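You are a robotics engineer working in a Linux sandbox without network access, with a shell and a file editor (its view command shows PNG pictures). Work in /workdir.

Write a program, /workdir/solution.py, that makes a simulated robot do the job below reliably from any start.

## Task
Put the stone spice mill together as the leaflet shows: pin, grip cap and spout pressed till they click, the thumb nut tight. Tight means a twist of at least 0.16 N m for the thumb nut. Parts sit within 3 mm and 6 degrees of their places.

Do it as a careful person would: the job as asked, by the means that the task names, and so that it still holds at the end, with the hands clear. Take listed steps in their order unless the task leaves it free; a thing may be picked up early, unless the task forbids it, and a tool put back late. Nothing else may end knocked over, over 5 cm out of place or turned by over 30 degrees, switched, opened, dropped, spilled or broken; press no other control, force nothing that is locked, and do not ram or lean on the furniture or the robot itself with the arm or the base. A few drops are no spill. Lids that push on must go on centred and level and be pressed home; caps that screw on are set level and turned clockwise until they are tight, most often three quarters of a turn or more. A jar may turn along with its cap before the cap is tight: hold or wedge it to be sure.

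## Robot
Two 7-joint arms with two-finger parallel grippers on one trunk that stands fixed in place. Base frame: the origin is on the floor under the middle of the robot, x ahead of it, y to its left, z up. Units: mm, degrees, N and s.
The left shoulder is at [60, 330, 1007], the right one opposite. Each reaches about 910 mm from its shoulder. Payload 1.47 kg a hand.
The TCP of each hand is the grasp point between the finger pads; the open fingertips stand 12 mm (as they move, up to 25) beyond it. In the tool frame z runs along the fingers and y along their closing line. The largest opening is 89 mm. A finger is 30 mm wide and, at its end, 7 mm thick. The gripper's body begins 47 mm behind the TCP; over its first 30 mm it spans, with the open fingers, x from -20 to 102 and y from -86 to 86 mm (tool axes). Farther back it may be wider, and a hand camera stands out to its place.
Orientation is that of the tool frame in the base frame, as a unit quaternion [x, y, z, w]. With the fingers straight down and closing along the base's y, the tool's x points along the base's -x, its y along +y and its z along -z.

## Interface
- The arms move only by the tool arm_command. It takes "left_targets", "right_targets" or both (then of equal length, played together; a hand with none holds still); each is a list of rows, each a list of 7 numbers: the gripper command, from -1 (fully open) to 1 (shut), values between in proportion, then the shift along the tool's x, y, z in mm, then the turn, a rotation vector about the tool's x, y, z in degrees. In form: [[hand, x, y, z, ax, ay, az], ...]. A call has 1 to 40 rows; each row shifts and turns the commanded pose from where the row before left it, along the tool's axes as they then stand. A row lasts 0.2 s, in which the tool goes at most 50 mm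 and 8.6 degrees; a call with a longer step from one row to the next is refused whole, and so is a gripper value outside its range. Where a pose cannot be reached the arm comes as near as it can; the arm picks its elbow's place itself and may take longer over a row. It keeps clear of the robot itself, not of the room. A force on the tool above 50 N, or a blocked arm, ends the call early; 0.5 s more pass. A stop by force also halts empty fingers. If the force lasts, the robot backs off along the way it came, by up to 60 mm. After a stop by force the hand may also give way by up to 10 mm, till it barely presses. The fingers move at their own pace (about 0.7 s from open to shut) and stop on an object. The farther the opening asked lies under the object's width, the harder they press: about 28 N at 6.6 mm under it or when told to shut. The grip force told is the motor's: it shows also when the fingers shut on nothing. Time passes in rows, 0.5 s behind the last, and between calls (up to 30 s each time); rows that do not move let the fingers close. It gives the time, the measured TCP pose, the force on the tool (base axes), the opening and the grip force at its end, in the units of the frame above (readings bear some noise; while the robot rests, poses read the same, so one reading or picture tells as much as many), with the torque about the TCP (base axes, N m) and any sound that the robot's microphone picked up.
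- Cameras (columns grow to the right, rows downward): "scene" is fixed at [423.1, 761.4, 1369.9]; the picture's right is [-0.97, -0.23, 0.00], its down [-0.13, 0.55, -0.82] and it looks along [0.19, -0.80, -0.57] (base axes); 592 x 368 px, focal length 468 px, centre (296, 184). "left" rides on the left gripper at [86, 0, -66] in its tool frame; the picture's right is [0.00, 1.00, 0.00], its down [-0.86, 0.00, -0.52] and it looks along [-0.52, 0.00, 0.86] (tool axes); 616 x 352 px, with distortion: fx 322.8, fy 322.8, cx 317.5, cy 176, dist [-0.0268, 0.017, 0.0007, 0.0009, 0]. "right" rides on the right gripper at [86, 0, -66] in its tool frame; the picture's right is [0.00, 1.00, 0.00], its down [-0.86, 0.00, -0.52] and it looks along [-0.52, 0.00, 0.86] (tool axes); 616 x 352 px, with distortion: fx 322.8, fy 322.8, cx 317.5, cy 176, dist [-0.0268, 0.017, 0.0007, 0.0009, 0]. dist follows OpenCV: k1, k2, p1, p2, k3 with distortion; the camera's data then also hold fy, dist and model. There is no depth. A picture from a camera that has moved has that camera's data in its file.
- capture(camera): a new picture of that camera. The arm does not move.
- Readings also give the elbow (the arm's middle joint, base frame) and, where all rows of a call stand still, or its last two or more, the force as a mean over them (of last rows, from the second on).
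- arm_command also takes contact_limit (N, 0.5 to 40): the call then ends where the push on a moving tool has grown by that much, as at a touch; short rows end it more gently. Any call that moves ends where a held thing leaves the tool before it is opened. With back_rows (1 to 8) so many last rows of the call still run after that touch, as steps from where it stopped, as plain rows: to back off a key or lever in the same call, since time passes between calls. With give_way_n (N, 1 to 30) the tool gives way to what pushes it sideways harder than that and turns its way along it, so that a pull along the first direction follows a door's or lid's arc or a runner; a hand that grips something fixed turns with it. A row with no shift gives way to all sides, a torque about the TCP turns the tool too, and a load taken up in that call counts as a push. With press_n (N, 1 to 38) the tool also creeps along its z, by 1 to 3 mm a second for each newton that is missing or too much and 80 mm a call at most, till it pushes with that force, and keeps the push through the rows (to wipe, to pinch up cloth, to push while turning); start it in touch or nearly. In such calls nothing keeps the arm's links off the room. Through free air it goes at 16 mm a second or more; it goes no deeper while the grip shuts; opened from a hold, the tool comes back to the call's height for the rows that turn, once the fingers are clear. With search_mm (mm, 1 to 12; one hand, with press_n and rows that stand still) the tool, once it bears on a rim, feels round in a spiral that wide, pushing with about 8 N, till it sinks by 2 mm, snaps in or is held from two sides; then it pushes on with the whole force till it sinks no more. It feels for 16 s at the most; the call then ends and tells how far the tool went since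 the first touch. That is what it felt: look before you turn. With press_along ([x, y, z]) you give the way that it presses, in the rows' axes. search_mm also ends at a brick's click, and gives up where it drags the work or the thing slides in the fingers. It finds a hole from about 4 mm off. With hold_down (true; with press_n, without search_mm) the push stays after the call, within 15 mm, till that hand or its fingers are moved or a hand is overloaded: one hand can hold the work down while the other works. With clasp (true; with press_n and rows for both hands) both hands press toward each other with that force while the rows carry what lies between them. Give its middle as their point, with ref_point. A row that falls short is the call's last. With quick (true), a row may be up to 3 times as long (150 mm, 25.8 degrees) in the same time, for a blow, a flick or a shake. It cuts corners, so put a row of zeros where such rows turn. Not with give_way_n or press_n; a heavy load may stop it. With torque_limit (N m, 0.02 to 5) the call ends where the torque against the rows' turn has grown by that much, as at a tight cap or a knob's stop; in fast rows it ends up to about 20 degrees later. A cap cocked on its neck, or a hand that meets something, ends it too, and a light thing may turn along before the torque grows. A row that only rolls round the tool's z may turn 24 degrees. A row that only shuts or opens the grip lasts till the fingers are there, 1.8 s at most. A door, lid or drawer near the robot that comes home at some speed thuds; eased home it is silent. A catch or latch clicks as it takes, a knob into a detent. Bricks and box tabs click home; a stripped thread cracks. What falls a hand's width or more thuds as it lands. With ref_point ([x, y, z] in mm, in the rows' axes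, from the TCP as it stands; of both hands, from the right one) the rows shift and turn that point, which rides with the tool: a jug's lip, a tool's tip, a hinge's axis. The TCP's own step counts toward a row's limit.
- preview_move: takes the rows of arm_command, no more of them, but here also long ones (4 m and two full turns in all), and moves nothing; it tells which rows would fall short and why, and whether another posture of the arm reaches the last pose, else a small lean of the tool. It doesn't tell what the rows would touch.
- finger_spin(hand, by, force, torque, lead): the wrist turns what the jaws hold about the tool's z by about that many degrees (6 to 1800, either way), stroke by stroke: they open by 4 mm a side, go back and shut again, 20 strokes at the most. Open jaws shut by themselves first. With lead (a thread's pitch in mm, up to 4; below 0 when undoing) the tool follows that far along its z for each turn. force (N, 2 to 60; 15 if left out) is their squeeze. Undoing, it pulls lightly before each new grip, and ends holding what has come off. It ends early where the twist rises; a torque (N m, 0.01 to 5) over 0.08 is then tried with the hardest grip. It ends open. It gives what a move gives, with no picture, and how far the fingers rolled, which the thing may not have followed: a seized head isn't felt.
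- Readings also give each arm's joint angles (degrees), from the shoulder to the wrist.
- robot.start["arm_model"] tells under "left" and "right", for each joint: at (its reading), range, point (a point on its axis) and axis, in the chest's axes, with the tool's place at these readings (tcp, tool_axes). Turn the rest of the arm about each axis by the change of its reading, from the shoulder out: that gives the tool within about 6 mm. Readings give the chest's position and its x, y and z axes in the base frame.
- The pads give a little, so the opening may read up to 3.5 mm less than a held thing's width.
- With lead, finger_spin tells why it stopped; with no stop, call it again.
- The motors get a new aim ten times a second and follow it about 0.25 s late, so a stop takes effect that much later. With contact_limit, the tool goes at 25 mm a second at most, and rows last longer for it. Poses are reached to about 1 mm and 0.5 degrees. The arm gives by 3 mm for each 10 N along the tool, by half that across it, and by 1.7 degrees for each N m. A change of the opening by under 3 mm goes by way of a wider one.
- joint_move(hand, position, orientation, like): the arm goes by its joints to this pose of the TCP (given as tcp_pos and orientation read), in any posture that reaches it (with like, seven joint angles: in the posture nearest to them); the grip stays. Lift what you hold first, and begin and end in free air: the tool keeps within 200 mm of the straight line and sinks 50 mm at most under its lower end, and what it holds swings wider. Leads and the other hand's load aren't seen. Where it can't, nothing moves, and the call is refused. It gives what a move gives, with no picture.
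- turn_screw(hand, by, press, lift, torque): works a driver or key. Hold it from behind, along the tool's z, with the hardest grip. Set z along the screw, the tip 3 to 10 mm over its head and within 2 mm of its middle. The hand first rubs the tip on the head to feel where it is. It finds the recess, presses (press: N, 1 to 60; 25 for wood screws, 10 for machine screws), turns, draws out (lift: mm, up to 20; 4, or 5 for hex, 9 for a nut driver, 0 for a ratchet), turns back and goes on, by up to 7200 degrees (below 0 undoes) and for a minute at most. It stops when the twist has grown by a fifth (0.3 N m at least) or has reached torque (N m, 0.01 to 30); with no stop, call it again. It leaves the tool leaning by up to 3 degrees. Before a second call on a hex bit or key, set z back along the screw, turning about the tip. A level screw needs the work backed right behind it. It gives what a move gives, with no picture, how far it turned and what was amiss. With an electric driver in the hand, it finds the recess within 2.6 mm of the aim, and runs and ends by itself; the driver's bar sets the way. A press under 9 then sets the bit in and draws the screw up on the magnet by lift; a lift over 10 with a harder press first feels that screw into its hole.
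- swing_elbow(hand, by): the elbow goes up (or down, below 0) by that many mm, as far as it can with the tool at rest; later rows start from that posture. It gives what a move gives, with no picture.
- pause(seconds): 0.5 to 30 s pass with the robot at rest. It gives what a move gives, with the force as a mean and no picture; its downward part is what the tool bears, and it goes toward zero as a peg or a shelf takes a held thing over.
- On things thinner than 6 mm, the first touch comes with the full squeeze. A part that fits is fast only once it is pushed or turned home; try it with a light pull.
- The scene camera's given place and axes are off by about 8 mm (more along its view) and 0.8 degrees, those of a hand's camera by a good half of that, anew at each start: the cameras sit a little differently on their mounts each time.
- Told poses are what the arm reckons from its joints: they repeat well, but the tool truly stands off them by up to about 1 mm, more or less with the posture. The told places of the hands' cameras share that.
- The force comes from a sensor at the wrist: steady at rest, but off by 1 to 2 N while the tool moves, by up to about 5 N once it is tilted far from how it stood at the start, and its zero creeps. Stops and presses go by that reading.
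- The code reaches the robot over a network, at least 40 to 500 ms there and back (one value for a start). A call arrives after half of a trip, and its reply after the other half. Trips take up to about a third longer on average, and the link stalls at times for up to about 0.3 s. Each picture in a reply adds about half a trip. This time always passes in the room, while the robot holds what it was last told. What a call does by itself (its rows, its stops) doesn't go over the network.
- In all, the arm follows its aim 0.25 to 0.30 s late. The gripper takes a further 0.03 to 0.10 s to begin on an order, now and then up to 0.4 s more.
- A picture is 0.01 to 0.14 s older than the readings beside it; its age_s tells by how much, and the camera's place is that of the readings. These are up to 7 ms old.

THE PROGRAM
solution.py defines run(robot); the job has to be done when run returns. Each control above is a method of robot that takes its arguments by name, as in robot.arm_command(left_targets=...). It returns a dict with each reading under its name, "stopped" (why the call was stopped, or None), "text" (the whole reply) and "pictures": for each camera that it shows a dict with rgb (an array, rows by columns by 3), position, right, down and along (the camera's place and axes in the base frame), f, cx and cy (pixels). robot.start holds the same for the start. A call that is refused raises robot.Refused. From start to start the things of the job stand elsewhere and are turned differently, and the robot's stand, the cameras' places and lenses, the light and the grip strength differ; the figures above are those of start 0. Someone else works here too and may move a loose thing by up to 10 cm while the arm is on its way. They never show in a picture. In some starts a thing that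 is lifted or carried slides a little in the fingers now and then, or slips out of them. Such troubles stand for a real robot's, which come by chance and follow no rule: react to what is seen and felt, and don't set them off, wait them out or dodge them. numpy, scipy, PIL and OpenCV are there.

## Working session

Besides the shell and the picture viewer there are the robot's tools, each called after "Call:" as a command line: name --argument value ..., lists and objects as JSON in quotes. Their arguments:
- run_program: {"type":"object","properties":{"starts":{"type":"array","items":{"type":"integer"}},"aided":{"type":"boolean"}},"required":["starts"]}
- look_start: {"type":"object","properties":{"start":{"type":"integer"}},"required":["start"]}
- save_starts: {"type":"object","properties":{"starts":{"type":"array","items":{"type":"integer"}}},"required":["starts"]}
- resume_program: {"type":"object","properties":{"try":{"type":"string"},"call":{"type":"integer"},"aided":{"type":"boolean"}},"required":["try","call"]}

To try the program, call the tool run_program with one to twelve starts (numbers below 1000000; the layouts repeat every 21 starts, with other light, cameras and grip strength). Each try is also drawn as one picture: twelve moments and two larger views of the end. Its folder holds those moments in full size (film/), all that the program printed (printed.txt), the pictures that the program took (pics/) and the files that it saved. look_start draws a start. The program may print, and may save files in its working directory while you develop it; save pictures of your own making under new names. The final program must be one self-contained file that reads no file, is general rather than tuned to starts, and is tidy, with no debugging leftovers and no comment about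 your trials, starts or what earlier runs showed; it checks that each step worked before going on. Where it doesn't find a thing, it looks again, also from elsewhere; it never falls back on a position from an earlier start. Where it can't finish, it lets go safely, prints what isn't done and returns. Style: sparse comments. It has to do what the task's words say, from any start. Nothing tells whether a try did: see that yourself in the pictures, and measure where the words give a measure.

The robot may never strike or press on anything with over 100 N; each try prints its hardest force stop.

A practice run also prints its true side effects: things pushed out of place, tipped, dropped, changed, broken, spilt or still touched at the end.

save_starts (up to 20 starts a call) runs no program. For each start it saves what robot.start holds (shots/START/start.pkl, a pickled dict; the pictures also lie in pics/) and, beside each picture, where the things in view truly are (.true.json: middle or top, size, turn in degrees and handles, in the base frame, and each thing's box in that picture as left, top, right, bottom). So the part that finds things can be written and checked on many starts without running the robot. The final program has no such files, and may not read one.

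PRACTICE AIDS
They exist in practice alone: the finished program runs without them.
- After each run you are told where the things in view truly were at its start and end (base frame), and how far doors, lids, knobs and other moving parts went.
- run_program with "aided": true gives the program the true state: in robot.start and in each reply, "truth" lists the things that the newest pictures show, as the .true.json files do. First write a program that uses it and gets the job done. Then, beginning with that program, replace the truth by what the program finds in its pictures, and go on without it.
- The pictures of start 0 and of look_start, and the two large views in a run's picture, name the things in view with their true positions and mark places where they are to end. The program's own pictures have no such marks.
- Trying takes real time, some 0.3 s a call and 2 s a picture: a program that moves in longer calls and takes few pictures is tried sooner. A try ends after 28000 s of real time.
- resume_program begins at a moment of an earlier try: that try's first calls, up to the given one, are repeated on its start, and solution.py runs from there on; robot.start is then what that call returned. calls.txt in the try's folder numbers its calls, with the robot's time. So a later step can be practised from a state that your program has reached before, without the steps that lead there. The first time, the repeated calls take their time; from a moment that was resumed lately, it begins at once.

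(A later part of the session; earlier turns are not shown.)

```bash
cd /workdir/dev; cat 30_hand.py 40_plan.py
```

```text
class Trouble(Exception):
    """A step did not work out as planned."""


class Hand:
    def __init__(self, robot, name, world):
        self.robot, self.name, self.world = robot, name, world
        self.side = 1 if name == "left" else -1
        start = robot.start
        self.shoulder = np.add(start["chest position"], start["arm_model"][name]["point"][0])
        self.asked, self.parked, self.clicked = FULL_OPEN, False, False
        self.part = self.hold = self.span = self.table_tint = None
        self.mount = MOUNT
        self.note(start)
        self.aim = self.tool

    def note(self, reply):
        place, orientation, self.force, self.torque, self.joints = (
            np.array(reply[f"{self.name}_{key}"], float) for key in ("tcp_pos", "orientation", "wrist_force", "torque", "joint angles"))
        self.tool = Frame(place, Rotation.from_quat(orientation).as_matrix())
        self.width, self.stopped = float(reply[f"{self.name}_gripper_width"]), reply.get("stopped")
        self.clicked |= bool(re.search("heard:.*(snap|click)", reply.get("text", "")))
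        NOTE(self, reply)

    def look(self):
        reply = self.robot.capture(camera=self.name)
        SAVE(self, reply)
        return View(reply["pictures"][self.name], self)

    def radial(self, p):
        return np.degrees(np.arctan2(p[1] - self.shoulder[1], p[0] - self.shoulder[0]))

    def bearing(self, tool):
        return wrap(tool.heading - self.radial(tool.p))

    def stretch(self, tool):
        return np.linalg.norm(wrist_of(tool, self.shoulder)[0] - self.shoulder)

    def balls(self, tool, width, load=False):
        balls = [carried(tool, hand_balls(round(min(width, FULL_OPEN)))), arm_balls(tool, self.shoulder)]
        if load and self.part:
            balls.append(carried(tool @ self.hold, part_balls(self.part)))
        return np.vstack(balls)

    def strain(self, tool, solids, width, rise):
        """How awkward a pose is that is reached from straight above; infinite where it cannot be had."""
        bearing, stretch = abs(self.bearing(tool)), max(self.stretch(tool), self.stretch(tool + rise * UP))
        if bearing > 130 or not 250 < stretch < FULL_SPAN:
            return np.inf
        balls = self.balls(tool, width)
        gap = self.world.gap(balls, solids)
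        if gap < 1:
            return np.inf
        across = max(0, -self.side * tool.p[1] - 60) / 25
        return (2.5 * max(0, 5 - gap) + self.world.overhang(balls) / 8 + (bearing / 70) ** 2 + across
                + max(0, stretch - 600) / 15 + max(0, stretch - EASY_SPAN) + self.parked / 2)

    def line(self, a, b, step=30, swing=7):
        """Poses from a to b; the wrist rolls the way round that its last joint allows."""
        bearing = self.bearing(a)
        if a is self.aim:
            bearing = self.side * self.joints[6] + wrap(bearing - self.side * self.joints[6])
        begin, end = self.radial(a.p) + bearing, self.radial(b.p) + self.bearing(b)
        if abs(wrap(end - begin)) < 10:
            end = begin + wrap(end - begin)
        start = spin(-begin) @ a.R
        lean = turn_of(start.T @ spin(-end) @ b.R)
        angle = abs(end - begin) + np.linalg.norm(lean)
        count = int(max(1, np.ceil(np.linalg.norm(b.p - a.p) / step), np.ceil(angle / swing)))
        return [Frame(a.p + (b.p - a.p) * t, spin(begin + (end - begin) * t) @ start @ turn(lean * t))
                for t in np.arange(1, count + 1) / count]

    def send(self, steps, **options):
        """Plays steps of the tool; tells whether they were stopped. Raises Trouble when the held part is gone."""
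        rows = [[float(np.clip(1 - 2 * self.asked / FULL_OPEN, -1, 1)), *map(float, step)] for step in steps]
        for i in range(0, len(rows), 40):
            self.note(self.robot.arm_command(**{f"{self.name}_targets": rows[i:i + 40]}, **options))
            TRACE(self, rows[i:i + 40], options)
            if self.stopped:
                break
        if self.stopped or "press_n" in options or self.miss(self.aim) > 3:
            self.aim = self.tool
        elif np.any(steps):
            trust = min(1, 0.3 + np.linalg.norm(np.array(steps)[:, :3], axis=1).sum() / 200)
            self.aim = self.aim + trust * (self.tool.p - self.aim.p)
        if self.part and self.width < self.span - 4.5:
            name, self.part = self.part, None
            self.world.last_seen[name] = self.tool.p
            raise Trouble(f"the {TITLES[name]} slipped out of the fingers")
        return bool(self.stopped)

    def follow(self, poses, wait=0, rest=0, **options):
        steps, most = [], 3 if options.get("quick") else 1
        for pose in poses:
            shift, swing = self.aim.R.T @ (pose.p - self.aim.p), turn_of(self.aim.R.T @ pose.R)
            count = int(max(1, np.ceil(np.linalg.norm(shift) / 45 / most), np.ceil(np.linalg.norm(swing) / 8.4 / most)))
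            steps += [[*turn(swing * k / count).T @ shift / count, *swing / count] for k in range(count)]
            self.aim = pose
        return self.send([STILL] * wait + steps + [STILL] * rest, **options)

    def move(self, goal, step=15, **options):
        return self.follow(self.line(self.aim, goal, step), **options)

    def descend(self, goal, careful=(0,), limit=5):
        """Goes over the goal and straight down to it, slowly near the careful heights; tells whether it touched."""
        height = self.aim.p[2] - goal.p[2]
        poses = self.line(self.aim, goal + height * UP, 4, 2)
        while height > 0:
            height = max(0, height - (1.5 if any(-3 < height - h < 7 for h in careful) else 4.5))
            poses.append(goal + height * UP)
        return self.follow(poses, contact_limit=limit)

    def press(self, force, poses=(), **options):
        return self.follow(poses, rest=5, press_n=force, press_along=(self.tool.R.T @ -UP).tolist(), **options)

    def rise(self, height, step=12):
        self.move(self.within_reach(self.aim + height * UP, FULL_SPAN), step, rest=2)

    def miss(self, goal):
        return np.linalg.norm(goal.p - self.tool.p) + np.linalg.norm(turn_of(goal.R.T @ self.tool.R))

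    def open_to(self, width, rows=2):
        self.asked = width
        self.send([STILL] * rows)

    def within_reach(self, tool, span=EASY_SPAN):
        for _ in range(4):
            excess = self.stretch(tool) - span
            if excess <= 0:
                break
            tool = tool + (excess + 1) * unit((self.shoulder - tool.p) * LEVEL)
        return tool

    def ways(self, goal):
        """Ways to the goal, the lowest first; a part stays near the table for as far as there is room."""
        here, low = self.aim, max(self.aim.p[2], goal.p[2])
        if np.linalg.norm((goal.p - here.p)[:2]) > 50:
            low = max(low, self.world.table_z + (70 if self.part else 140))
        else:
            yield [here, goal]
        if self.part and goal.p[2] > here.p[2] + 70:
            solids, size = self.world.solids(), SHAPES[self.part].high[0]
            for height, share, over in product((12, 35), np.arange(0.8, 0.1, -0.1), (0, 25)):
                bend = here + share * (goal.p - here.p) * LEVEL + height * UP
                if self.world.side_gap((bend @ self.hold).p, solids) > size + 20:
                    yield [here, here + height * UP, bend, Frame([*bend.p[:2], low + over], goal.R), goal + over * UP, goal]
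        for height, back in [*product((0, 25, 50, 80, 120, 170, 230), [0]), *product((60, 150, 260), [120])]:
            up = [Frame([*t.p[:2], low + height], t.R) for t in (here, goal)]
            inward = [t + back * unit((self.shoulder - t.p) * LEVEL) for t in up if back]
            yield [here, up[0], *inward, up[1], goal]

    def path(self, stops, step, swing):
        span = max(EASY_SPAN, self.stretch(stops[0]), self.stretch(stops[-1]))
        return [self.within_reach(t, span + 0.5) for a, b in zip(stops, stops[1:]) if np.any(a.p != b.p) or b is stops[-1]
                for t in self.line(a, b, step, swing)]

    def route(self, goal):
        solids, width, best = self.world.solids(), max(self.width, self.asked), (-3, None)
        ends = [(t.p[:2], min(4, self.world.gap(self.balls(t, width, True), solids)) - 1) for t in (self.aim, goal)]
        for stops in self.ways(goal):
            slack = 0
            for t in self.path(stops, 12, 5):
                need = min(18, *[gap + 0.2 * np.linalg.norm(t.p[:2] - p) for p, gap in ends])
                slack = min(slack, self.world.gap(self.balls(t, width, True), solids) - need)
                if slack <= best[0]:
                    break
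            best = max(best, (slack, stops), key=first)
            if slack >= 0:
                break
        if best[1] is None:
            raise Trouble(f"the {self.name} hand has no free way")
        return best[1]

    def travel(self, goal):
        self.parked, step = False, 25 if self.part else 40
        poses = self.path(self.route(goal), step, 7)
        poses[-1:] = self.line(poses[-2] if len(poses) > 1 else self.aim, goal, step / 3, 3)
        if self.follow(poses, rest=2):
            raise Trouble(f"the {self.name} hand was stopped on its way")
        if self.miss(goal) > 3:
            self.move(goal, rest=2)
        if self.miss(goal) > 8:
            raise Trouble(f"the {self.name} hand fell short")

    def park(self):
        """Goes to the side, and there takes the arm's plain posture again."""
        if self.parked:
            return
        home = Frame([350, self.side * 400, self.world.table_z + 300], attitude(0, 10))
        self.follow(self.path(self.route(home), 40, 7), rest=2)
        if self.stopped or np.linalg.norm(self.tool.p - home.p) > 80:
            raise Trouble(f"the {self.name} hand did not get out of the way")
        if abs(self.joints[2]) > 25 or self.miss(home) > 8:
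            self.note(self.robot.joint_move(
                hand=self.name, position=home.p.tolist(), orientation=Rotation.from_matrix(home.R).as_quat().tolist(),
                like=[-14, -46, 0, 146, 0, 70, -14]))
            TRACE(self, [], {"joint_move": 1})
            self.aim = self.tool
        self.parked = True


Grasp = namedtuple("Grasp", "cost hand width opening point shallow tool key")
Landing = namedtuple("Landing", "cost place")
Move = namedtuple("Move", "cost name grasp stop slide", defaults=(np.inf, None, None, None, False))
DROPS = {"steel": (0, 4, 8, 12), "leather": (0, 4, 8, 12, 18)}
STEADY = {"pin": 4, "grip": 12, "bar": 20, "nut": 25, "stone": 25, "cap": 32, "spacer": 32}
ROOM_TO_GRASP, ROOM_TO_RELEASE = 14, 9

# Where to take hold of the heavy things to slide them: the stone by its peg, the mill by its tray's rim.
HANDLES = {
    "stone": [(8, (0, -45, 38), ANY, 0)],
    "base": [(4, spin(a) @ [84, 0, 0] + 91 * UP, (a + 90, a + 270), 0) for a in range(45, 316, 15)],
}


def leaning(lean):
    return ((lean - 14) / 12) ** 2


def holds_of(name, at):
    """Ways to hold a part as it stands or lies."""
    if at.tilt < 6 or name == "stone":
        return HOLDS[name]
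    shape = SHAPES[name]
    size = shape.high - shape.low
    if name in KEYED:
        lines = zip(at.R.T, size, [True] * 3)
    elif 20 < at.tilt < 160:
        lines = [(np.cross(UP, at.R[:, 2]), size[0], False), (at.R[:, 2], size[2], True)]
    else:
        lines = [(spin(a)[0], size[0], False) for a in range(0, 180, 20)]
    holds = []
    for (line, width, flat), depth in product(lines, (12, 6, 3.3, 1.2, -3)):
        if abs(line[2]) < 0.4 and width < 70 and (flat or depth > 0):
            across = np.degrees(np.arctan2(line[1], line[0])) - at.yaw + 90
            holds.append((width, at.inverse @ (at @ shape.middle - depth * UP), (across, across + 180), 12 / max(depth, 0.6)))
    return holds


class Planner:
    """Chooses the hand and its poses so that a part is taken and set down within reach and clear of all else."""

    def __init__(self, scene, hands):
        self.scene, self.hands, self.fine = scene, hands, False

    def headings(self):
        return range(0, 360, 5 if self.fine else 15)

    def rise(self, name, at):
        """How far a part has to be raised there to be in free air."""
        seat = name in SEATS and self.scene.seat(name)
        seated = seat and np.linalg.norm((seat.p - at.p) * [1, 1, 0.1]) < 8
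        return 22 + (SEATS[name][2] + 12 * (name == "stone") if seated else 15 * (name == "pin"))

    def obstacles(self, name, at):
        """What the fingers have to stay clear of as they take hold of a thing."""
        solids = self.scene.solids([name] * (at.tilt > 6))
        return solids[solids[:, 5] >= 0] if name == "base" else solids

    def grasps(self, name, at, holds=None):
        fallen, rise, solids, found = at.tilt > 6, self.rise(name, at), self.obstacles(name, at), []
        room = ROOM_TO_RELEASE if self.fine or name == "base" else ROOM_TO_GRASP
        lowest = (at @ SHAPES[name].points)[:, 2].min()
        leans = range(-28 * fallen, 22 if name == "base" else 50, 3 if self.fine else 7)
        for hand, (index, (width, point, headings, penalty)), lean in product(self.hands, enumerate(holds or holds_of(name, at)), leans):
            shallow = 0 < (at @ point)[2] - lowest < 2.2
            for heading in headings or self.headings():
                tool = grasp_at(at @ point, width, at.yaw + heading, lean, shallow)
                cost = hand.strain(tool, solids, width + room, rise) + penalty + leaning(lean)
                if cost < np.inf:
                    found.append(Grasp(cost, hand, width, width + room, point, shallow, tool, (hand.name, index, lean, heading * (name in KEYED))))
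        return sorted(found, key=first)

    def landing(self, name, hand, hold, width, goal):
        """The best frame in which the hand lets go of the part at its goal."""
        solids, rise, best = self.scene.solids([name]), self.rise(name, goal), Landing(np.inf, None)
        yaws = [0] if goal.tilt > 0.5 else range(0, 360, KEYED[name]) if name in KEYED else self.headings()
        for drop in DROPS.get(name, (0,)):
            if drop / 2 > best.cost:
                break
            places = [Frame(goal.p + drop * UP, goal.R @ spin(yaw)) for yaw in yaws]
            costs = [hand.strain(at @ hold.inverse, solids, width + ROOM_TO_RELEASE, rise - drop) + drop / 2 for at in places]
            best = min(best, *map(Landing, costs, places), key=first)
        return best

    def transfer(self, name, stop=None, grasps=None):
        """The best direct way to take a part to a stop, or else to its seat."""
        at, best, known = self.scene.things[name], Move(), {}
        for grasp in self.grasps(name, at) if grasps is None else grasps:
            if grasp.cost >= best.cost:
                break
            if grasp.key not in known:
                known[grasp.key] = self.landing(name, grasp.hand, grasp.tool.inverse @ at, grasp.width, stop or self.scene.seat(name)).cost
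            best = min(best, Move(grasp.cost + known[grasp.key], name, grasp, stop), key=first)
        return best

    def free_spots(self, name, near, shun=None):
        """Places on the table with room round the part, the roomiest and nearest first."""
        scene, (_, _, length, width, radius, _) = self.scene, SOLIDS[name][0]
        radius += np.hypot(length, width)
        axes = [np.arange(a, b, 10) for a, b in zip(scene.corners.min(0), scene.corners.max(0))]
        grid = np.stack(np.meshgrid(*axes, scene.table_z), -1).reshape(-1, 3)
        room = np.min([outside(grid, solid) for solid in scene.solids([name])] + [scene.inset(grid) + 5], 0) - radius
        if shun is not None:
            room = np.minimum(room, np.linalg.norm(grid - shun, axis=1) - 100)
        far = np.min([np.linalg.norm((grid - hand.shoulder)[:, :2], axis=1) for hand in self.hands], 0)
        cost = np.linalg.norm(grid - near, axis=1) / 25 + np.maximum(0, far - 620) / 4 - np.minimum(room, 55)
        spots = []
        for index in np.argsort(cost):
            if room[index] > 12 and far[index] > 380 and all(np.linalg.norm(grid[index] - other) > 70 for other in spots):
                spots.append(grid[index])
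        return spots

    def supposing(self, name, at, then):
        """What a plan would cost if the thing stood in that frame."""
        before = dict(self.scene.things)
        self.scene.put(name, at)
        cost = then()
        self.scene.things = before
        return cost

    def relay(self, name):
        """The cheapest way by a stop on the table."""
        at, best = self.scene.things[name], Move()
        grasps = self.grasps(name, at)
        for spot in self.free_spots(name, (at.p + self.scene.seat(name).p) / 2)[:7 if grasps else 0]:
            for yaw in range(0, KEYED.get(name, 1), 30):
                move = self.transfer(name, Frame(spot, spin(yaw)), grasps)
                if move.cost + 8 < best.cost:
                    onward = self.supposing(name, move.stop, lambda: self.transfer(name).cost)
                    best = min(best, move._replace(cost=move.cost + 8 + min(onward, 150)), key=first)
            if best.cost < 35:
                break
        return best

    def righting(self, name):
        """The move that turns a fallen part upright, or nearly so, or at least sets it down ready for that."""
        scene, at, best = self.scene, self.scene.things[name], Move()
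        solids, spots = scene.solids([name]), self.free_spots(name, at.p)[:4]
        for grasp, lean in product(self.grasps(name, at), range(-42, 57, 7)):
            hand, hold = grasp.hand, grasp.tool.inverse @ at
            tilt = Frame(R=attitude(0, lean) @ hold.R).tilt
            tilt = min(tilt, 180 - tilt) if name in FLIPPABLE else tilt
            gain = tilt / 2 if tilt < STEADY.get(name, 45) else 25 + abs(tilt - 88) / 2 if tilt < 103 and at.tilt > 120 else 90
            cost = grasp.cost + gain + leaning(lean) / 3
            if cost >= best.cost or gain == 90 and abs(tilt - at.tilt) > 4:
                continue
            for (rank, spot), bearing in product(enumerate(spots), range(-120, 121, 30)):
                stop = posed(name, attitude(hand.radial(spot) + bearing, lean) @ hold.R, spot, scene.table_z)
                outward = (tilt > 60) * (1 + stop.R[:, 2] @ spin(hand.radial(spot))[:, 0])
                strain = hand.strain(stop @ hold.inverse, solids, grasp.width + ROOM_TO_RELEASE, 30)
                best = min(best, Move(cost + strain + rank + 8 * outward, name, grasp, stop), key=first)
        return best

    def access(self, name):
        """What it costs to get at a part and on with it."""
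        at = self.scene.things[name]
        return self.transfer(name).cost if at.tilt < 6 else min((grasp.cost for grasp in self.grasps(name, at)), default=np.inf)

    def clearing(self, name):
        """The move that takes a loose part out of this one's way."""
        scene, at, best = self.scene, self.scene.things[name], Move()
        for other, place in list(scene.things.items()):
            if other in SEATS and other != name and not scene.carriers.get(other) and np.linalg.norm(place.p - at.p) < 130:
                grasps = self.grasps(other, place) if place.tilt < 6 else []
                for spot in self.free_spots(other, place.p, at.p)[:3 if grasps else 0]:
                    move = self.transfer(other, Frame(spot, place.R), grasps)
                    if move.cost < best.cost:
                        onward = self.supposing(other, move.stop, lambda: self.access(name))
                        best = min(best, move._replace(cost=move.cost + onward + 15), key=first)
        return best

    def sliding(self, thing, name, distances, turns):
        """The slide of the stone or the mill along the table that best brings a part within reach."""
        scene, at, best = self.scene, self.scene.things[thing], Move()
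        others, grasps = scene.solids([thing, *scene.riders(thing)]), self.grasps(thing, at, HANDLES[thing])[:40]
        rim = part_balls(thing)[part_balls(thing)[:, 2] > 0] * [1, 1, 0, 0] + [0, 0, 3, 0]
        room = min(2.5, scene.gap(carried(at, rim), others)) - 0.5
        for distance, angle, direction in product(distances, turns, range(0, 360, 30)):
            way = [Frame(at.p + t * distance * spin(direction)[:, 0], spin(t * angle) @ at.R) for t in (0.3, 0.6, 1, 1.15)]
            if scene.inset(way[-1].p) < 60 or any(scene.gap(carried(frame, rim), others) < room for frame in way):
                continue
            stop = way[2]
            for grasp in grasps:
                pull = unit((stop @ grasp.point - at @ grasp.point) * LEVEL) @ unit((at @ grasp.point - at.p) * LEVEL)
                cost = grasp.cost + distance / 10 + abs(angle) / 5 + 8 * (1 - pull) + grasp.hand.strain(stop @ at.inverse @ grasp.tool, others, grasp.opening, 70)
                if cost < best.cost:
                    onward = self.supposing(thing, stop, lambda: self.access(name))
                    best = min(best, Move(cost + onward + 20, thing, grasp, stop, True), key=first)
                    break
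        return best

    def choose(self, name):
        """The next move for a part; the roundabout ones are tried only while nothing easy has turned up."""
        plain = [(self.righting, 80)] if self.scene.things[name].tilt > 6 else [(self.transfer, 25), (self.relay, 45)]
        options = [(plan, fine, enough) for plan, enough in plain for fine in (False, True)]
        options += [(self.clearing, False, 60), (lambda name: self.sliding("base", name, (25, 42), (0,)), False, 80)]
        if name == "stone":
            options.insert(-2, (lambda name: self.sliding(name, name, (40, 80, 130), (0, 35, -35, 70, -70)), False, 70))
        best = Move()
        for plan, self.fine, enough in options:
            best = min(best, plan(name), key=first)
            if best.cost < enough:
                break
        self.fine = True
        LOG("plan", name, round(best.cost, 1), best.name, best.grasp and (best.grasp.key, round(best.grasp.hand.bearing(best.grasp.tool))), best.stop and (best.stop.p.round(), round(best.stop.tilt)), best.slide)
        return best

    def strokes(self, point):
        """The hand, lean and headings for the longest clockwise stroke on the nut."""
        solids, best = self.scene.solids(["nut"]), (np.inf,)
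        for hand, lean in product(self.hands, range(0, 31, 6)):
            headings = hand.radial(point) + np.arange(130, -131, -5)
            strains = np.array([hand.strain(grasp_at(point, 27, h, lean), solids, 27 + ROOM_TO_RELEASE, 25) for h in headings])
            for a, b in combinations(range(len(headings)), 2):
                best = min(best, (strains[a:b + 1].max() + lean / 10 + 500 / (b - a), hand, lean, headings[a], headings[b]), key=first)
        if best[0] == np.inf:
            raise Trouble("no hand can turn the thumb nut")
        return best[1:]
```

```bash
cd /workdir/dev; cat 50_job.py
```

```text
LOOSE = ("stone", "rest", "cup", "sieve", "spout", "bar", "grip", "cap", "nut", "spacer", "pin", "steel", "leather")
CLICKS = {"pin": (0, 0, 76), "cap": (0, 0, 19), "spout": (-8, 0, 3)}
FAINT = {"pin": 0.1, "steel": 0.15, "stone": 0.35}
TABLE_GUESS, NUT_TRAVEL, NUT_PITCH = 730.0, 7.5, 1.25
STONE_PLAY = np.array([1.1, 0.6, 3.5])


class Job:
    def __init__(self, robot):
        self.robot, self.scene = robot, Scene(TABLE_GUESS)
        self.hands = [Hand(robot, name, self.scene) for name in ("left", "right")]
        self.planner = Planner(self.scene, self.hands)
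        self.placed, self.done = set(), set()

    def use(self, hand):
        for other in self.hands:
            if other is not hand or abs(hand.joints[2]) > 60:
                other.park()
        return hand

    def lose(self, name):
        """Forgets where a thing is, and what was done with it."""
        for part in () if name == "base" else (name, *self.scene.riders(name)):
            self.scene.take(part)
            self.placed.discard(part)
            self.done.discard(part)
        raise Trouble(f"the {TITLES[name]} is not where it should be")

    def survey(self):
        scene, seen, fingers = self.scene, {}, {}
        for hand in self.hands:
            seen[hand] = []
            for x, y in ((400, 200), (600, 220), (780, 180)):
                hand.move(Frame([x, hand.side * y, 1050], attitude(0, 31)), step=40, rest=3)
                seen[hand].append(hand.look())
                if x == 600:
                    fingers[hand] = seen[hand][-1:]
                    for width in (45, 8):
                        hand.open_to(width, 6)
                        fingers[hand].append(hand.look())
                    hand.asked = FULL_OPEN
            hand.park()
            calibrate(hand, fingers[hand])
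            hand.table_tint = table_tint(seen[hand], scene.table_z)
        views = sum(seen.values(), [])
        sure, mill = scene.find_mill([seen[hand][k] for k in (1, 2, 0) for hand in self.hands])
        if sure < 0.3:
            raise Trouble("the mill is not in sight")
        scene.table_z = np.mean([calibrate(hand, fingers[hand], seen[hand], mill).p[2] for hand in self.hands]) + 0.4
        scene.put("base", refine(views, "base", Frame([*mill.p[:2], scene.table_z], mill.R), [2, 2, 0, 0, 0, 2]))
        scene.find_table(views)
        sure, leaflet = scene.find_leaflet(views)
        if sure > 0.6:
            scene.put("leaflet", leaflet)
        for group in (LOOSE[:2], LOOSE[2:]):
            for least, name in product((0.45, 0.28), group):
                if name not in scene.things:
                    scene.find(views, name, least)
            for name in [name for name in group if name not in scene.things]:
                with suppress(Trouble):
                    self.search(name)
        LOG("survey", round(scene.table_z, 1), ERR(scene))

    def view_of(self, name, spot, shift, lowest):
        """A picture of a spot, shifted to the side, from as low as is safe with the named thing anywhere below."""
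        scene, solids, options = self.scene, self.scene.solids(), []
        for hand, height in product(self.hands, range(lowest, 351, 40)):
            heading = hand.radial(spot)
            place = spot * LEVEL + spin(heading) @ [-70, shift, scene.table_z + height]
            tool = hand.within_reach(Frame(place, attitude(heading, 31)))
            balls = hand.balls(tool, FULL_OPEN)
            close = max(0, 20 + SHAPES[name].high[2] - scene.gap(balls, solids)) + scene.overhang(balls)
            options.append((height + 10 * close + np.linalg.norm(spot - hand.shoulder) + 150 * hand.parked, hand, tool))
        _, hand, tool = min(options, key=first)
        self.use(hand).asked = FULL_OPEN
        hand.travel(tool)
        return hand.look()

    def sightings(self, name):
        """Looks where a thing was last seen, then over the whole table, and checks each lead from two sides."""
        scene, checked = self.scene, []
        centre = np.append(scene.corners.mean(0), scene.table_z)
        last = scene.last_seen.get(name, centre)
        spots = [centre + 0.6 * (np.append(p, scene.table_z) - centre)
                 for p in (*scene.corners, *(scene.corners + np.roll(scene.corners, 1, 0)) / 2)]
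        for spot in [last, *sorted(spots, key=lambda p: np.linalg.norm(p - last))]:
            wide = self.view_of(name, spot, 0, 230)
            self.follow_others(wide, name)
            leads = [at @ SHAPES[name].middle for sure, at in scene.locate([wide], name, True)[:3] if sure > 0.2]
            LOG("glimpse", name, [p.round() for p in leads])
            for lead in leads + [spot] * (spot is last):
                if all(np.linalg.norm((lead - other)[:2]) > 35 for other in checked):
                    checked.append(lead)
                    views = [self.view_of(name, lead, shift, 130) for shift in (-100, 100)] + [wide]
                    for sure, at in scene.locate(views, name, True, lead)[:1]:
                        LOG("checked", name, round(sure, 2), at.p.round(1), round(at.tilt), POSE(name, at), "wide", SHOT(wide))
                        yield sure, at, views

    def search(self, name):
        scene, best = self.scene, (0, None, None)
        for sighting in self.sightings(name):
            best = max(best, sighting, key=first)
            if best[0] > 0.32:
                break
        if best[0] < 0.22:
            raise Trouble(f"the {TITLES[name]} is not in sight")
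        scene.note(best[2], name, best[1])
        at, seat = scene.things[name], name in SEATS and scene.seat(name)
        if seat and at.tilt < 6 and np.linalg.norm(at.p - seat.p) < (15 if name == "stone" else 4):
            self.seated(name, name not in (*CLICKS, "nut", "stone"))

    def seated(self, name, fits):
        self.scene.carriers[name] = "stone" if name == "bar" else SEATS[name][0]
        self.placed.add(name)
        if fits:
            self.done.add(name)

    def follow_mill(self, view):
        """Measures the mill anew; tells whether it is still about where it was."""
        scene, before = self.scene, self.scene.things["base"]
        found, sure = scene.track(view, "base", Frame([*before.p[:2], scene.table_z], before.R), within=10, height=0.5)
        LOG(" mill", (found.p - before.p).round(1), round(wrap(found.yaw - before.yaw), 1), round(sure, 2), OFF("base", found))
        if sure > 0.35:
            scene.put("base", found)
        return sure > 0.35

    def find_mill(self, hand):
        scene = self.scene
        for back in (90, 160):
            heading = hand.radial(scene.things["base"].p)
            place = scene.things["base"].p - back * spin(heading)[:, 0] + 330 * UP
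            R = spin(heading - hand.tool.heading) @ hand.tool.R if hand.part else attitude(heading, 31)
            hand.travel(hand.within_reach(Frame(place, R)))
            sure, mill = scene.find_mill([hand.look()])
            LOG(" mill found", round(sure, 2), mill and (mill.p - scene.things["base"].p).round(1), mill and OFF("base", mill))
            if sure > 0.3:
                return scene.put("base", mill)
        raise Trouble("the mill is not in sight")

    def follow_seat(self, view, name):
        """Measures the mill and the part of it that the named one goes on."""
        scene = self.scene
        if not self.follow_mill(view):
            return False
        if name == "bar":
            self.stone_error(view)
        elif SEATS[name][0] == "stone":
            stone = scene.things["stone"]
            bar, sure = scene.track(view, "bar", scene.things["bar"], within=1, swing=9)
            slack = wrap(bar.yaw - stone.yaw, 180)
            LOG(" on bar", round(slack, 1), round(sure, 2), OFF("stone", stone))
            if sure > 0.25:
                scene.put("stone", stone @ Frame(R=spin(slack - np.clip(slack, -0.7, 0.7))))
                scene.things["bar"] = Frame(scene.things["bar"].p, bar.R)
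        elif name == "sieve":
            cup, sure = scene.track(view, "cup", scene.things["cup"], within=3)
            LOG(" on cup", (cup.p - scene.things["cup"].p).round(1), round(sure, 2), OFF("cup", cup))
            if sure > 0.3:
                scene.put("cup", cup)
        return True

    def follow_others(self, view, skip):
        for name in LOOSE:
            if name in self.scene.things and name not in self.placed and name != skip and not self.scene.carriers.get(name):
                sure, share = judge([view], name, self.scene.things[name], self.scene.screens(name))
                if share > 0.8 and sure < 0.2 and self.scene.track(view, name, self.scene.things[name])[1] < 0.25:
                    LOG(" lost sight of", name)
                    self.scene.find([view], name)

    def close_on(self, name, grasp):
        """Measures a thing from just above, goes down and shuts the fingers on it."""
        scene, hand, at = self.scene, self.use(grasp.hand), self.scene.things[name]
        hold, hand.asked, fallen = grasp.tool.inverse @ at, grasp.opening, at.tilt > 6
        heights = (at @ SHAPES[name].points)[:, 2] - (at @ grasp.point)[2]
        hand.travel(hand.within_reach(grasp.tool + max(self.planner.rise(name, at), heights.max() + 15) * UP, FULL_SPAN))
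        view = hand.look()
        found, sure = scene.track(view, name, at, swing=12 if name == "stone" else 6 * (name in KEYED or fallen))
        LOG(" pick", name, (found.p - at.p).round(1), round(wrap(found.yaw - at.yaw), 1), round(sure, 2), POSE(name, found) if fallen else OFF(name, found))
        if sure < min(FAINT.get(name, 0.3), 0.2 if fallen else 1):
            self.lose(name)
        scene.put(name, found)
        self.follow_others(view, name)
        tool = found @ hold.inverse
        if scene.gap(hand.balls(tool, hand.asked), self.planner.obstacles(name, at)) < -0.5:
            raise Trouble(f"the way to the {TITLES[name]} is blocked")
        hand.descend(tool - 2.5 * grasp.shallow * UP, limit=3)
        if hand.tool.p[2] > tool.p[2] + (5 if fallen else 2.5):
            self.lose(name)
        hand.open_to(0, 3)
        LOG(" shut", hand.width, (hand.tool.p - tool.p).round(1), hand.force)
        if not max(0.8, grasp.width - 4.5 - 3 * fallen) < hand.width < grasp.width + 3 + 4 * fallen:
            self.lose(name)
        return hand, centred(hand.tool.inverse @ found, hold, grasp.point)

    def take_hold(self, name, grasp):
        hand, hand.hold = self.close_on(name, grasp)
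        hand.part, hand.span = name, hand.width
        self.scene.take(name)
        self.placed.discard(name)
        return hand

    def slide(self, move):
        """Draws the stone or the mill along the table."""
        scene, name = self.scene, move.name
        hand, hold = self.close_on(name, move.grasp)
        before = scene.things[name]
        hand.move(Frame(hand.aim.p + (move.stop @ hold.inverse.p - hand.aim.p) * LEVEL, move.stop.R @ hold.R.T), 4, rest=2)
        LOG(" slid", name, hand.force, hand.torque, hand.width, hand.stopped)
        after = hand.tool @ hold
        scene.put(name, Frame([*after.p[:2], before.p[2]], spin(after.yaw)))
        hand.asked = move.grasp.opening
        hand.move(hand.within_reach(hand.aim + 75 * UP, FULL_SPAN), 12, wait=3, rest=2)
        if name == "base":
            self.find_mill(hand)
        else:
            scene.take(name)

    def has_slid(self, hand, view):
        """Checks how the part sits in the fingers."""
        name, held = hand.part, hand.tool @ hand.hold
        found, sure = plumb(view, name, held, np.arange(-24, 13, 1.5), ())
        LOG(" held", name, (found.p - held.p).round(1), round(sure, 2), round(judge([view], name, held)[0], 2), OFF(name, held), XY(view, name, held))
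        if name in (*FAINT, "leather") or abs(found.p[2] - held.p[2]) < 2.5 or sure < max(0.35, judge([view], name, held)[0] + 0.12):
            return False
        hand.hold = hand.tool.inverse @ refine([view], name, found, [0.5, 0.5, 2, 0.5, 0.5, name in KEYED])
        return True

    def hover(self, hand, stop=None):
        """Brings the held part over its seat or the stop, as the picture there shows both; gives the frame to let go in."""
        scene, name = self.scene, hand.part
        for _ in range(5):
            goal = stop or scene.seat(name)
            place = self.planner.landing(name, hand, hand.hold, hand.span + 1.5, goal).place
            if place is None:
                raise Trouble(f"the {TITLES[name]} cannot be set down as it is held")
            hand.travel(Frame(goal.p + self.planner.rise(name, goal) * UP, place.R) @ hand.hold.inverse)
            view = hand.look()
            if self.has_slid(hand, view):
                continue
            if stop:
                return place
            view.screens.append((SHAPES[name], hand.tool @ hand.hold))
            if not self.follow_seat(view, name):
                self.find_mill(hand)
                continue
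            place = scene.seat(name) @ goal.inverse @ place
            if np.linalg.norm((place.p - hand.tool @ hand.hold.p) * LEVEL) < 6:
                return place
        raise Trouble(f"the place for the {TITLES[name]} could not be measured")

    def release(self, hand, at, rise):
        name, hand.part = hand.part, None
        hand.asked = hand.span + 1.5 + ROOM_TO_RELEASE
        self.scene.put(name, at)
        hand.move(hand.within_reach(hand.aim + rise * UP, FULL_SPAN), 12, wait=2, rest=2)

    def set_aside(self, hand, stop):
        name, place = hand.part, self.hover(hand, stop)
        drop = place.p[2] - stop.p[2]
        hand.descend(place @ hand.hold.inverse - (0 if drop else 4) * UP, (4,), limit=3)
        LOG(" aside", name, round(place.tilt), (hand.tool @ hand.hold.p - place.p).round(1), hand.force)
        self.release(hand, Frame(stop.p, place.R), np.ptp((place @ SHAPES[name].points)[:, 2]) + 15)

    def lower(self, hand, place):
        """Takes the held part down to its place, feeling for the way where it bears; tells whether it got there."""
        name, hand.clicked = hand.part, False
        drop, goal = place.p[2] - self.scene.seat(name).p[2], place @ hand.hold.inverse
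        beyond, near = 0 if drop > 1 else 2.5, 5 if name in CLICKS else 2.5

        def short():
            return hand.tool.p[2] - goal.p[2]

        hand.descend(goal - beyond * UP, (beyond, SEATS[name][2] - drop + beyond))
        LOG(" down", name, (hand.tool.p - goal.p).round(1), hand.force, hand.clicked)
        if name == "stone":
            return short() < 40
        for _ in range(3):
            if short() < (near if name == "cap" else 2.5) or hand.clicked:
                break
            if name == "bar" and short() < 13:
                middle = Frame(hand.tool @ hand.hold.p)
                hand.press(4, [moved(hand.aim, [*1.2 * spin(a)[0], 0, 0, 2.5 * np.sin(np.radians(a / 2.5))], middle) for a in range(0, 901, 45)])
            else:
                hand.press(8, search_mm=4)
            LOG(" felt", (hand.tool.p - goal.p).round(1), hand.force, hand.clicked)
        for force in (12, 18) if name in CLICKS and short() < near else ():
            if not hand.clicked:
                hand.press(force)
                LOG(" pressed", force, (hand.tool.p - goal.p).round(1), hand.force, hand.clicked)
        return hand.clicked or short() < near

    def insert(self, hand):
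        scene, name = self.scene, hand.part
        for _ in range(2):
            place = self.hover(hand)
            if self.lower(hand, place):
                return self.leave(hand, Frame([*place.p[:2], scene.seat(name).p[2]], place.R))
            hand.rise(scene.seat(name).p[2] + SEATS[name][2] + 22 - (hand.tool @ hand.hold).p[2])
        if name == "bar":
            self.done.discard("stone")
        raise Trouble(f"the {TITLES[name]} does not go on")

    def leave(self, hand, at):
        """Lets go of a part on its seat, and looks whether it stays there."""
        scene, name = self.scene, hand.part
        if name == "stone":
            at = self.centre_stone(hand)
        self.release(hand, at, SEATS[name][2] + 25)
        self.seated(name, False)
        view = hand.look()
        self.follow_mill(view)
        if name == "stone":
            fits = (abs(self.stone_error(view)) < STONE_PLAY).all()
        else:
            found, sure = plumb(view, name, scene.things[name], np.arange(-3, 4, 1.5), scene.screens(name))
            LOG(" placed", name, (found.p - scene.things[name].p).round(1), round(sure, 2), OFF(name, scene.things[name]))
            fits = hand.clicked if name in CLICKS else name != "nut"
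            if sure < FAINT.get(name, 0.2) and not hand.clicked:
                self.lose(name)
        if fits:
            self.done.add(name)

    def stone_error(self, view):
        """Measures the stone on the mill: how far it is off along its slot, across it, and in yaw."""
        scene = self.scene
        found, sure = scene.track(view, "stone", scene.things["stone"], within=4, swing=6)
        if sure > FAINT["stone"]:
            scene.put("stone", found)
        error = scene.seat("stone").inverse @ scene.things["stone"]
        LOG(" stone", error.p[:2].round(2), round(error.yaw, 1), round(sure, 2), OFF("stone", found))
        return np.append(error.p[:2], error.yaw)

    def centre_stone(self, hand):
        """Nudges the held stone until its eye is centred on the pin, as the drive bar needs it; gives its frame."""
        scene, floor = self.scene, hand.aim.p[2] - 1
        for ease in np.linspace(0.5, 1, 9):
            view, held = hand.look(), hand.tool @ hand.hold
            scene.put("stone", Frame([*held.p[:2], scene.seat("stone").p[2]], spin(held.yaw)))
            self.follow_mill(view)
            error, at = self.stone_error(view), scene.things.pop("stone")
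            hand.hold = hand.tool.inverse @ at
            if (abs(error) < ease * STONE_PLAY).all() or ease == 1:
                return at
            seat = scene.seat("stone")
            goal = Frame(seat.p, at.R if abs(error[2]) < 1.5 else seat.R) @ hand.hold.inverse
            goal.p[2] = floor
            hand.follow([hand.aim + 3 * UP, goal + 3 * UP, goal + 3 * UP, goal + UP, goal], rest=1)

    def poke(self, name):
        """Presses a part home with the shut fingertips."""
        scene = self.scene
        point, solids = scene.things[name] @ CLICKS[name], scene.solids([name])
        poses = [(hand, grasp_at(point, 0, heading, lean), lean) for hand in self.hands for lean in (4, 8, 12, 18, 24)
                 for heading in (scene.things[name].yaw + np.arange(0, 360, 180 if name == "spout" else 15))]
        cost, hand, tool = min(((hand.strain(tool + (name == "spout") * 17 * UP, solids, 0, 30) + lean / 3, hand, tool) for hand, tool, lean in poses), key=first)
        if cost == np.inf:
            raise Trouble(f"no hand can press on the {TITLES[name]}")
        self.use(hand).asked = 0
        hand.travel(tool + 40 * UP)
        before = scene.things[name]
        if not self.follow_seat(hand.look(), name):
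            return self.find_mill(hand)
        tool, hand.clicked = scene.things[name] @ before.inverse @ tool, False
        hand.descend(tool - 2 * UP, (4,))
        for force in (15, 28):
            if not hand.clicked:
                hand.press(force)
                LOG(" poked", force, (hand.tool.p - tool.p).round(1), hand.force, hand.clicked)
        home = hand.clicked or -2.5 < hand.tool.p[2] - tool.p[2] < 0.8
        hand.rise(40)
        if not home:
            self.lose(name)
        self.done.add(name)

    def screw(self):
        """Runs the nut down stroke by stroke, then tightens it till the twist rises at once, time after time."""
        scene = self.scene
        hand, lean, start, end = self.planner.strokes(scene.seat("nut").p + 5 * UP)
        LOG("strokes", hand.name, lean, round(start), round(end))

        def pose(angle, pitch=NUT_PITCH):
            return grasp_at(scene.seat("nut").p + (5 - angle * pitch / 360) * UP, 27, start - angle, lean)

        def angle():
            return (start - hand.tool.heading + 20) % 360 - 20

        self.use(hand).asked = 27 + ROOM_TO_RELEASE
        hand.travel(pose(0) + 25 * UP)
        if not self.follow_mill(hand.look()):
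            return self.find_mill(hand)
        hand.descend(pose(0))
        turned, stops, snug, stroke = 0, 0, False, start - end
        while stops < 6 and turned < 3600:
            if snug:
                hand.open_to(0, 4)
                while snug and stops < 6 and angle() < stroke - 16:
                    snug = hand.follow([pose(a) for a in np.arange(angle() + 4, stroke, 4)[:8]], torque_limit=0.28)
                    stops = snug * (stops + 1)
                    LOG(" tighten", snug, round(angle(), 1), hand.width, hand.force, hand.torque)
            else:
                hand.asked = 22.5
                snug = hand.follow([pose(a) for a in np.linspace(0, stroke, int(stroke / 8) + 2)], wait=2, torque_limit=0.15)
            turned += max(angle(), 40)
            LOG(" stroke", round(turned), snug, hand.width, hand.force, hand.torque)
            if hand.width < 20:
                self.lose("nut")
            if stops < 6:
                hand.asked = 27 + ROOM_TO_RELEASE
                hand.follow([pose(a, 0) for a in np.linspace(angle(), 0, int(abs(angle()) / 20) + 2)], wait=2, rest=1, quick=True)
        fast = stops == 6 and hand.follow([hand.aim + height * UP for height in (1, 2, 3, 4)], contact_limit=4)
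        hand.asked = 27 + ROOM_TO_RELEASE
        hand.move(hand.aim + 35 * UP, wait=2, rest=2)
        LOG(" fast", fast, hand.look() and OFF("nut", scene.seat("nut")))
        if not fast:
            raise Trouble("the thumb nut does not come tight")
        scene.put("nut", scene.seat("nut") - NUT_TRAVEL * UP)
        self.done.add("nut")

    def carry_out(self, move):
        if move.slide:
            return self.slide(move)
        at = self.scene.things[move.name]
        hand = self.take_hold(move.name, move.grasp)
        hand.rise(self.planner.rise(move.name, at), 8)
        if move.stop is None:
            return self.insert(hand)
        self.set_aside(hand, move.stop)
        if at.tilt > 6:
            self.scene.take(move.name)

    def advance(self, name):
        """Does the next thing that the part still needs."""
        scene = self.scene
        if name not in scene.things:
            self.search(name)
        elif name not in self.placed:
            move = self.planner.choose(name)
            if move.grasp is None:
                scene.take(name)
                raise Trouble(f"no hand can get at the {TITLES[name]}")
            self.carry_out(move)
        elif name == "stone":
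            grasps = self.planner.grasps(name, scene.things[name])
            if not grasps:
                raise Trouble("no hand can centre the top stone")
            self.leave(self.take_hold(name, grasps[0]), None)
        elif name == "nut":
            self.screw()
        else:
            self.poke(name)

    def put_down(self, hand):
        name, held = hand.part, hand.tool @ hand.hold
        for spot, yaw in product(self.planner.free_spots(name, held.p)[:6], range(0, 360, 30)):
            stop = posed(name, spin(yaw) @ (held.R if held.tilt > 6 else spin(held.yaw)), spot, self.scene.table_z)
            if self.planner.landing(name, hand, hand.hold, hand.span + 1.5, stop).cost < 25:
                self.set_aside(hand, stop)
                return self.scene.take(name)
        raise Trouble(f"there is no room to put the {TITLES[name]} down")

    def recover(self):
        """Empties the hands safely and lifts them clear."""
        for hand in self.hands:
            if not hand.parked:
                if not hand.part and hand.asked < hand.width:
                    hand.open_to(min(hand.width + ROOM_TO_RELEASE, FULL_OPEN))
                hand.rise(np.clip(self.scene.table_z + 260 - hand.tool.p[2], 0, 90))
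                if hand.part:
                    self.put_down(hand)

    def assemble(self):
        effort, shaken = Counter(), False
        while name := next((name for name in SEATS if name not in self.done), None):
            effort[name] += 1
            if effort[name] > 40:
                raise Trouble(f"the {TITLES[name]} could not be fitted")
            try:
                if shaken:
                    self.recover()
                    self.find_mill(self.use(min(self.hands, key=lambda hand: hand.parked)))
                shaken = False
                self.advance(name)
            except (Trouble, self.robot.Refused) as trouble:
                print(f"{TITLES[name]}: {trouble}")
                LOG("TROUBLE", name, trouble, WHERE(self, name))
                effort[name] += 3
                shaken = True


def run(robot):
    job = Job(robot)
    try:
        job.survey()
        job.assemble()
    except Exception as trouble:
        print(f"Stopped: {trouble}.")
        LOG("STOPPED", __import__("traceback").format_exc()[-900:])
    with suppress(Trouble, robot.Refused):
        job.recover()
    for hand in job.hands:
        with suppress(Trouble, robot.Refused):
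            hand.park()
    left = [TITLES[name] for name in SEATS if name not in job.done]
    print(f"Not done: {', '.join(left)}." if left else "The mill is assembled.")
```

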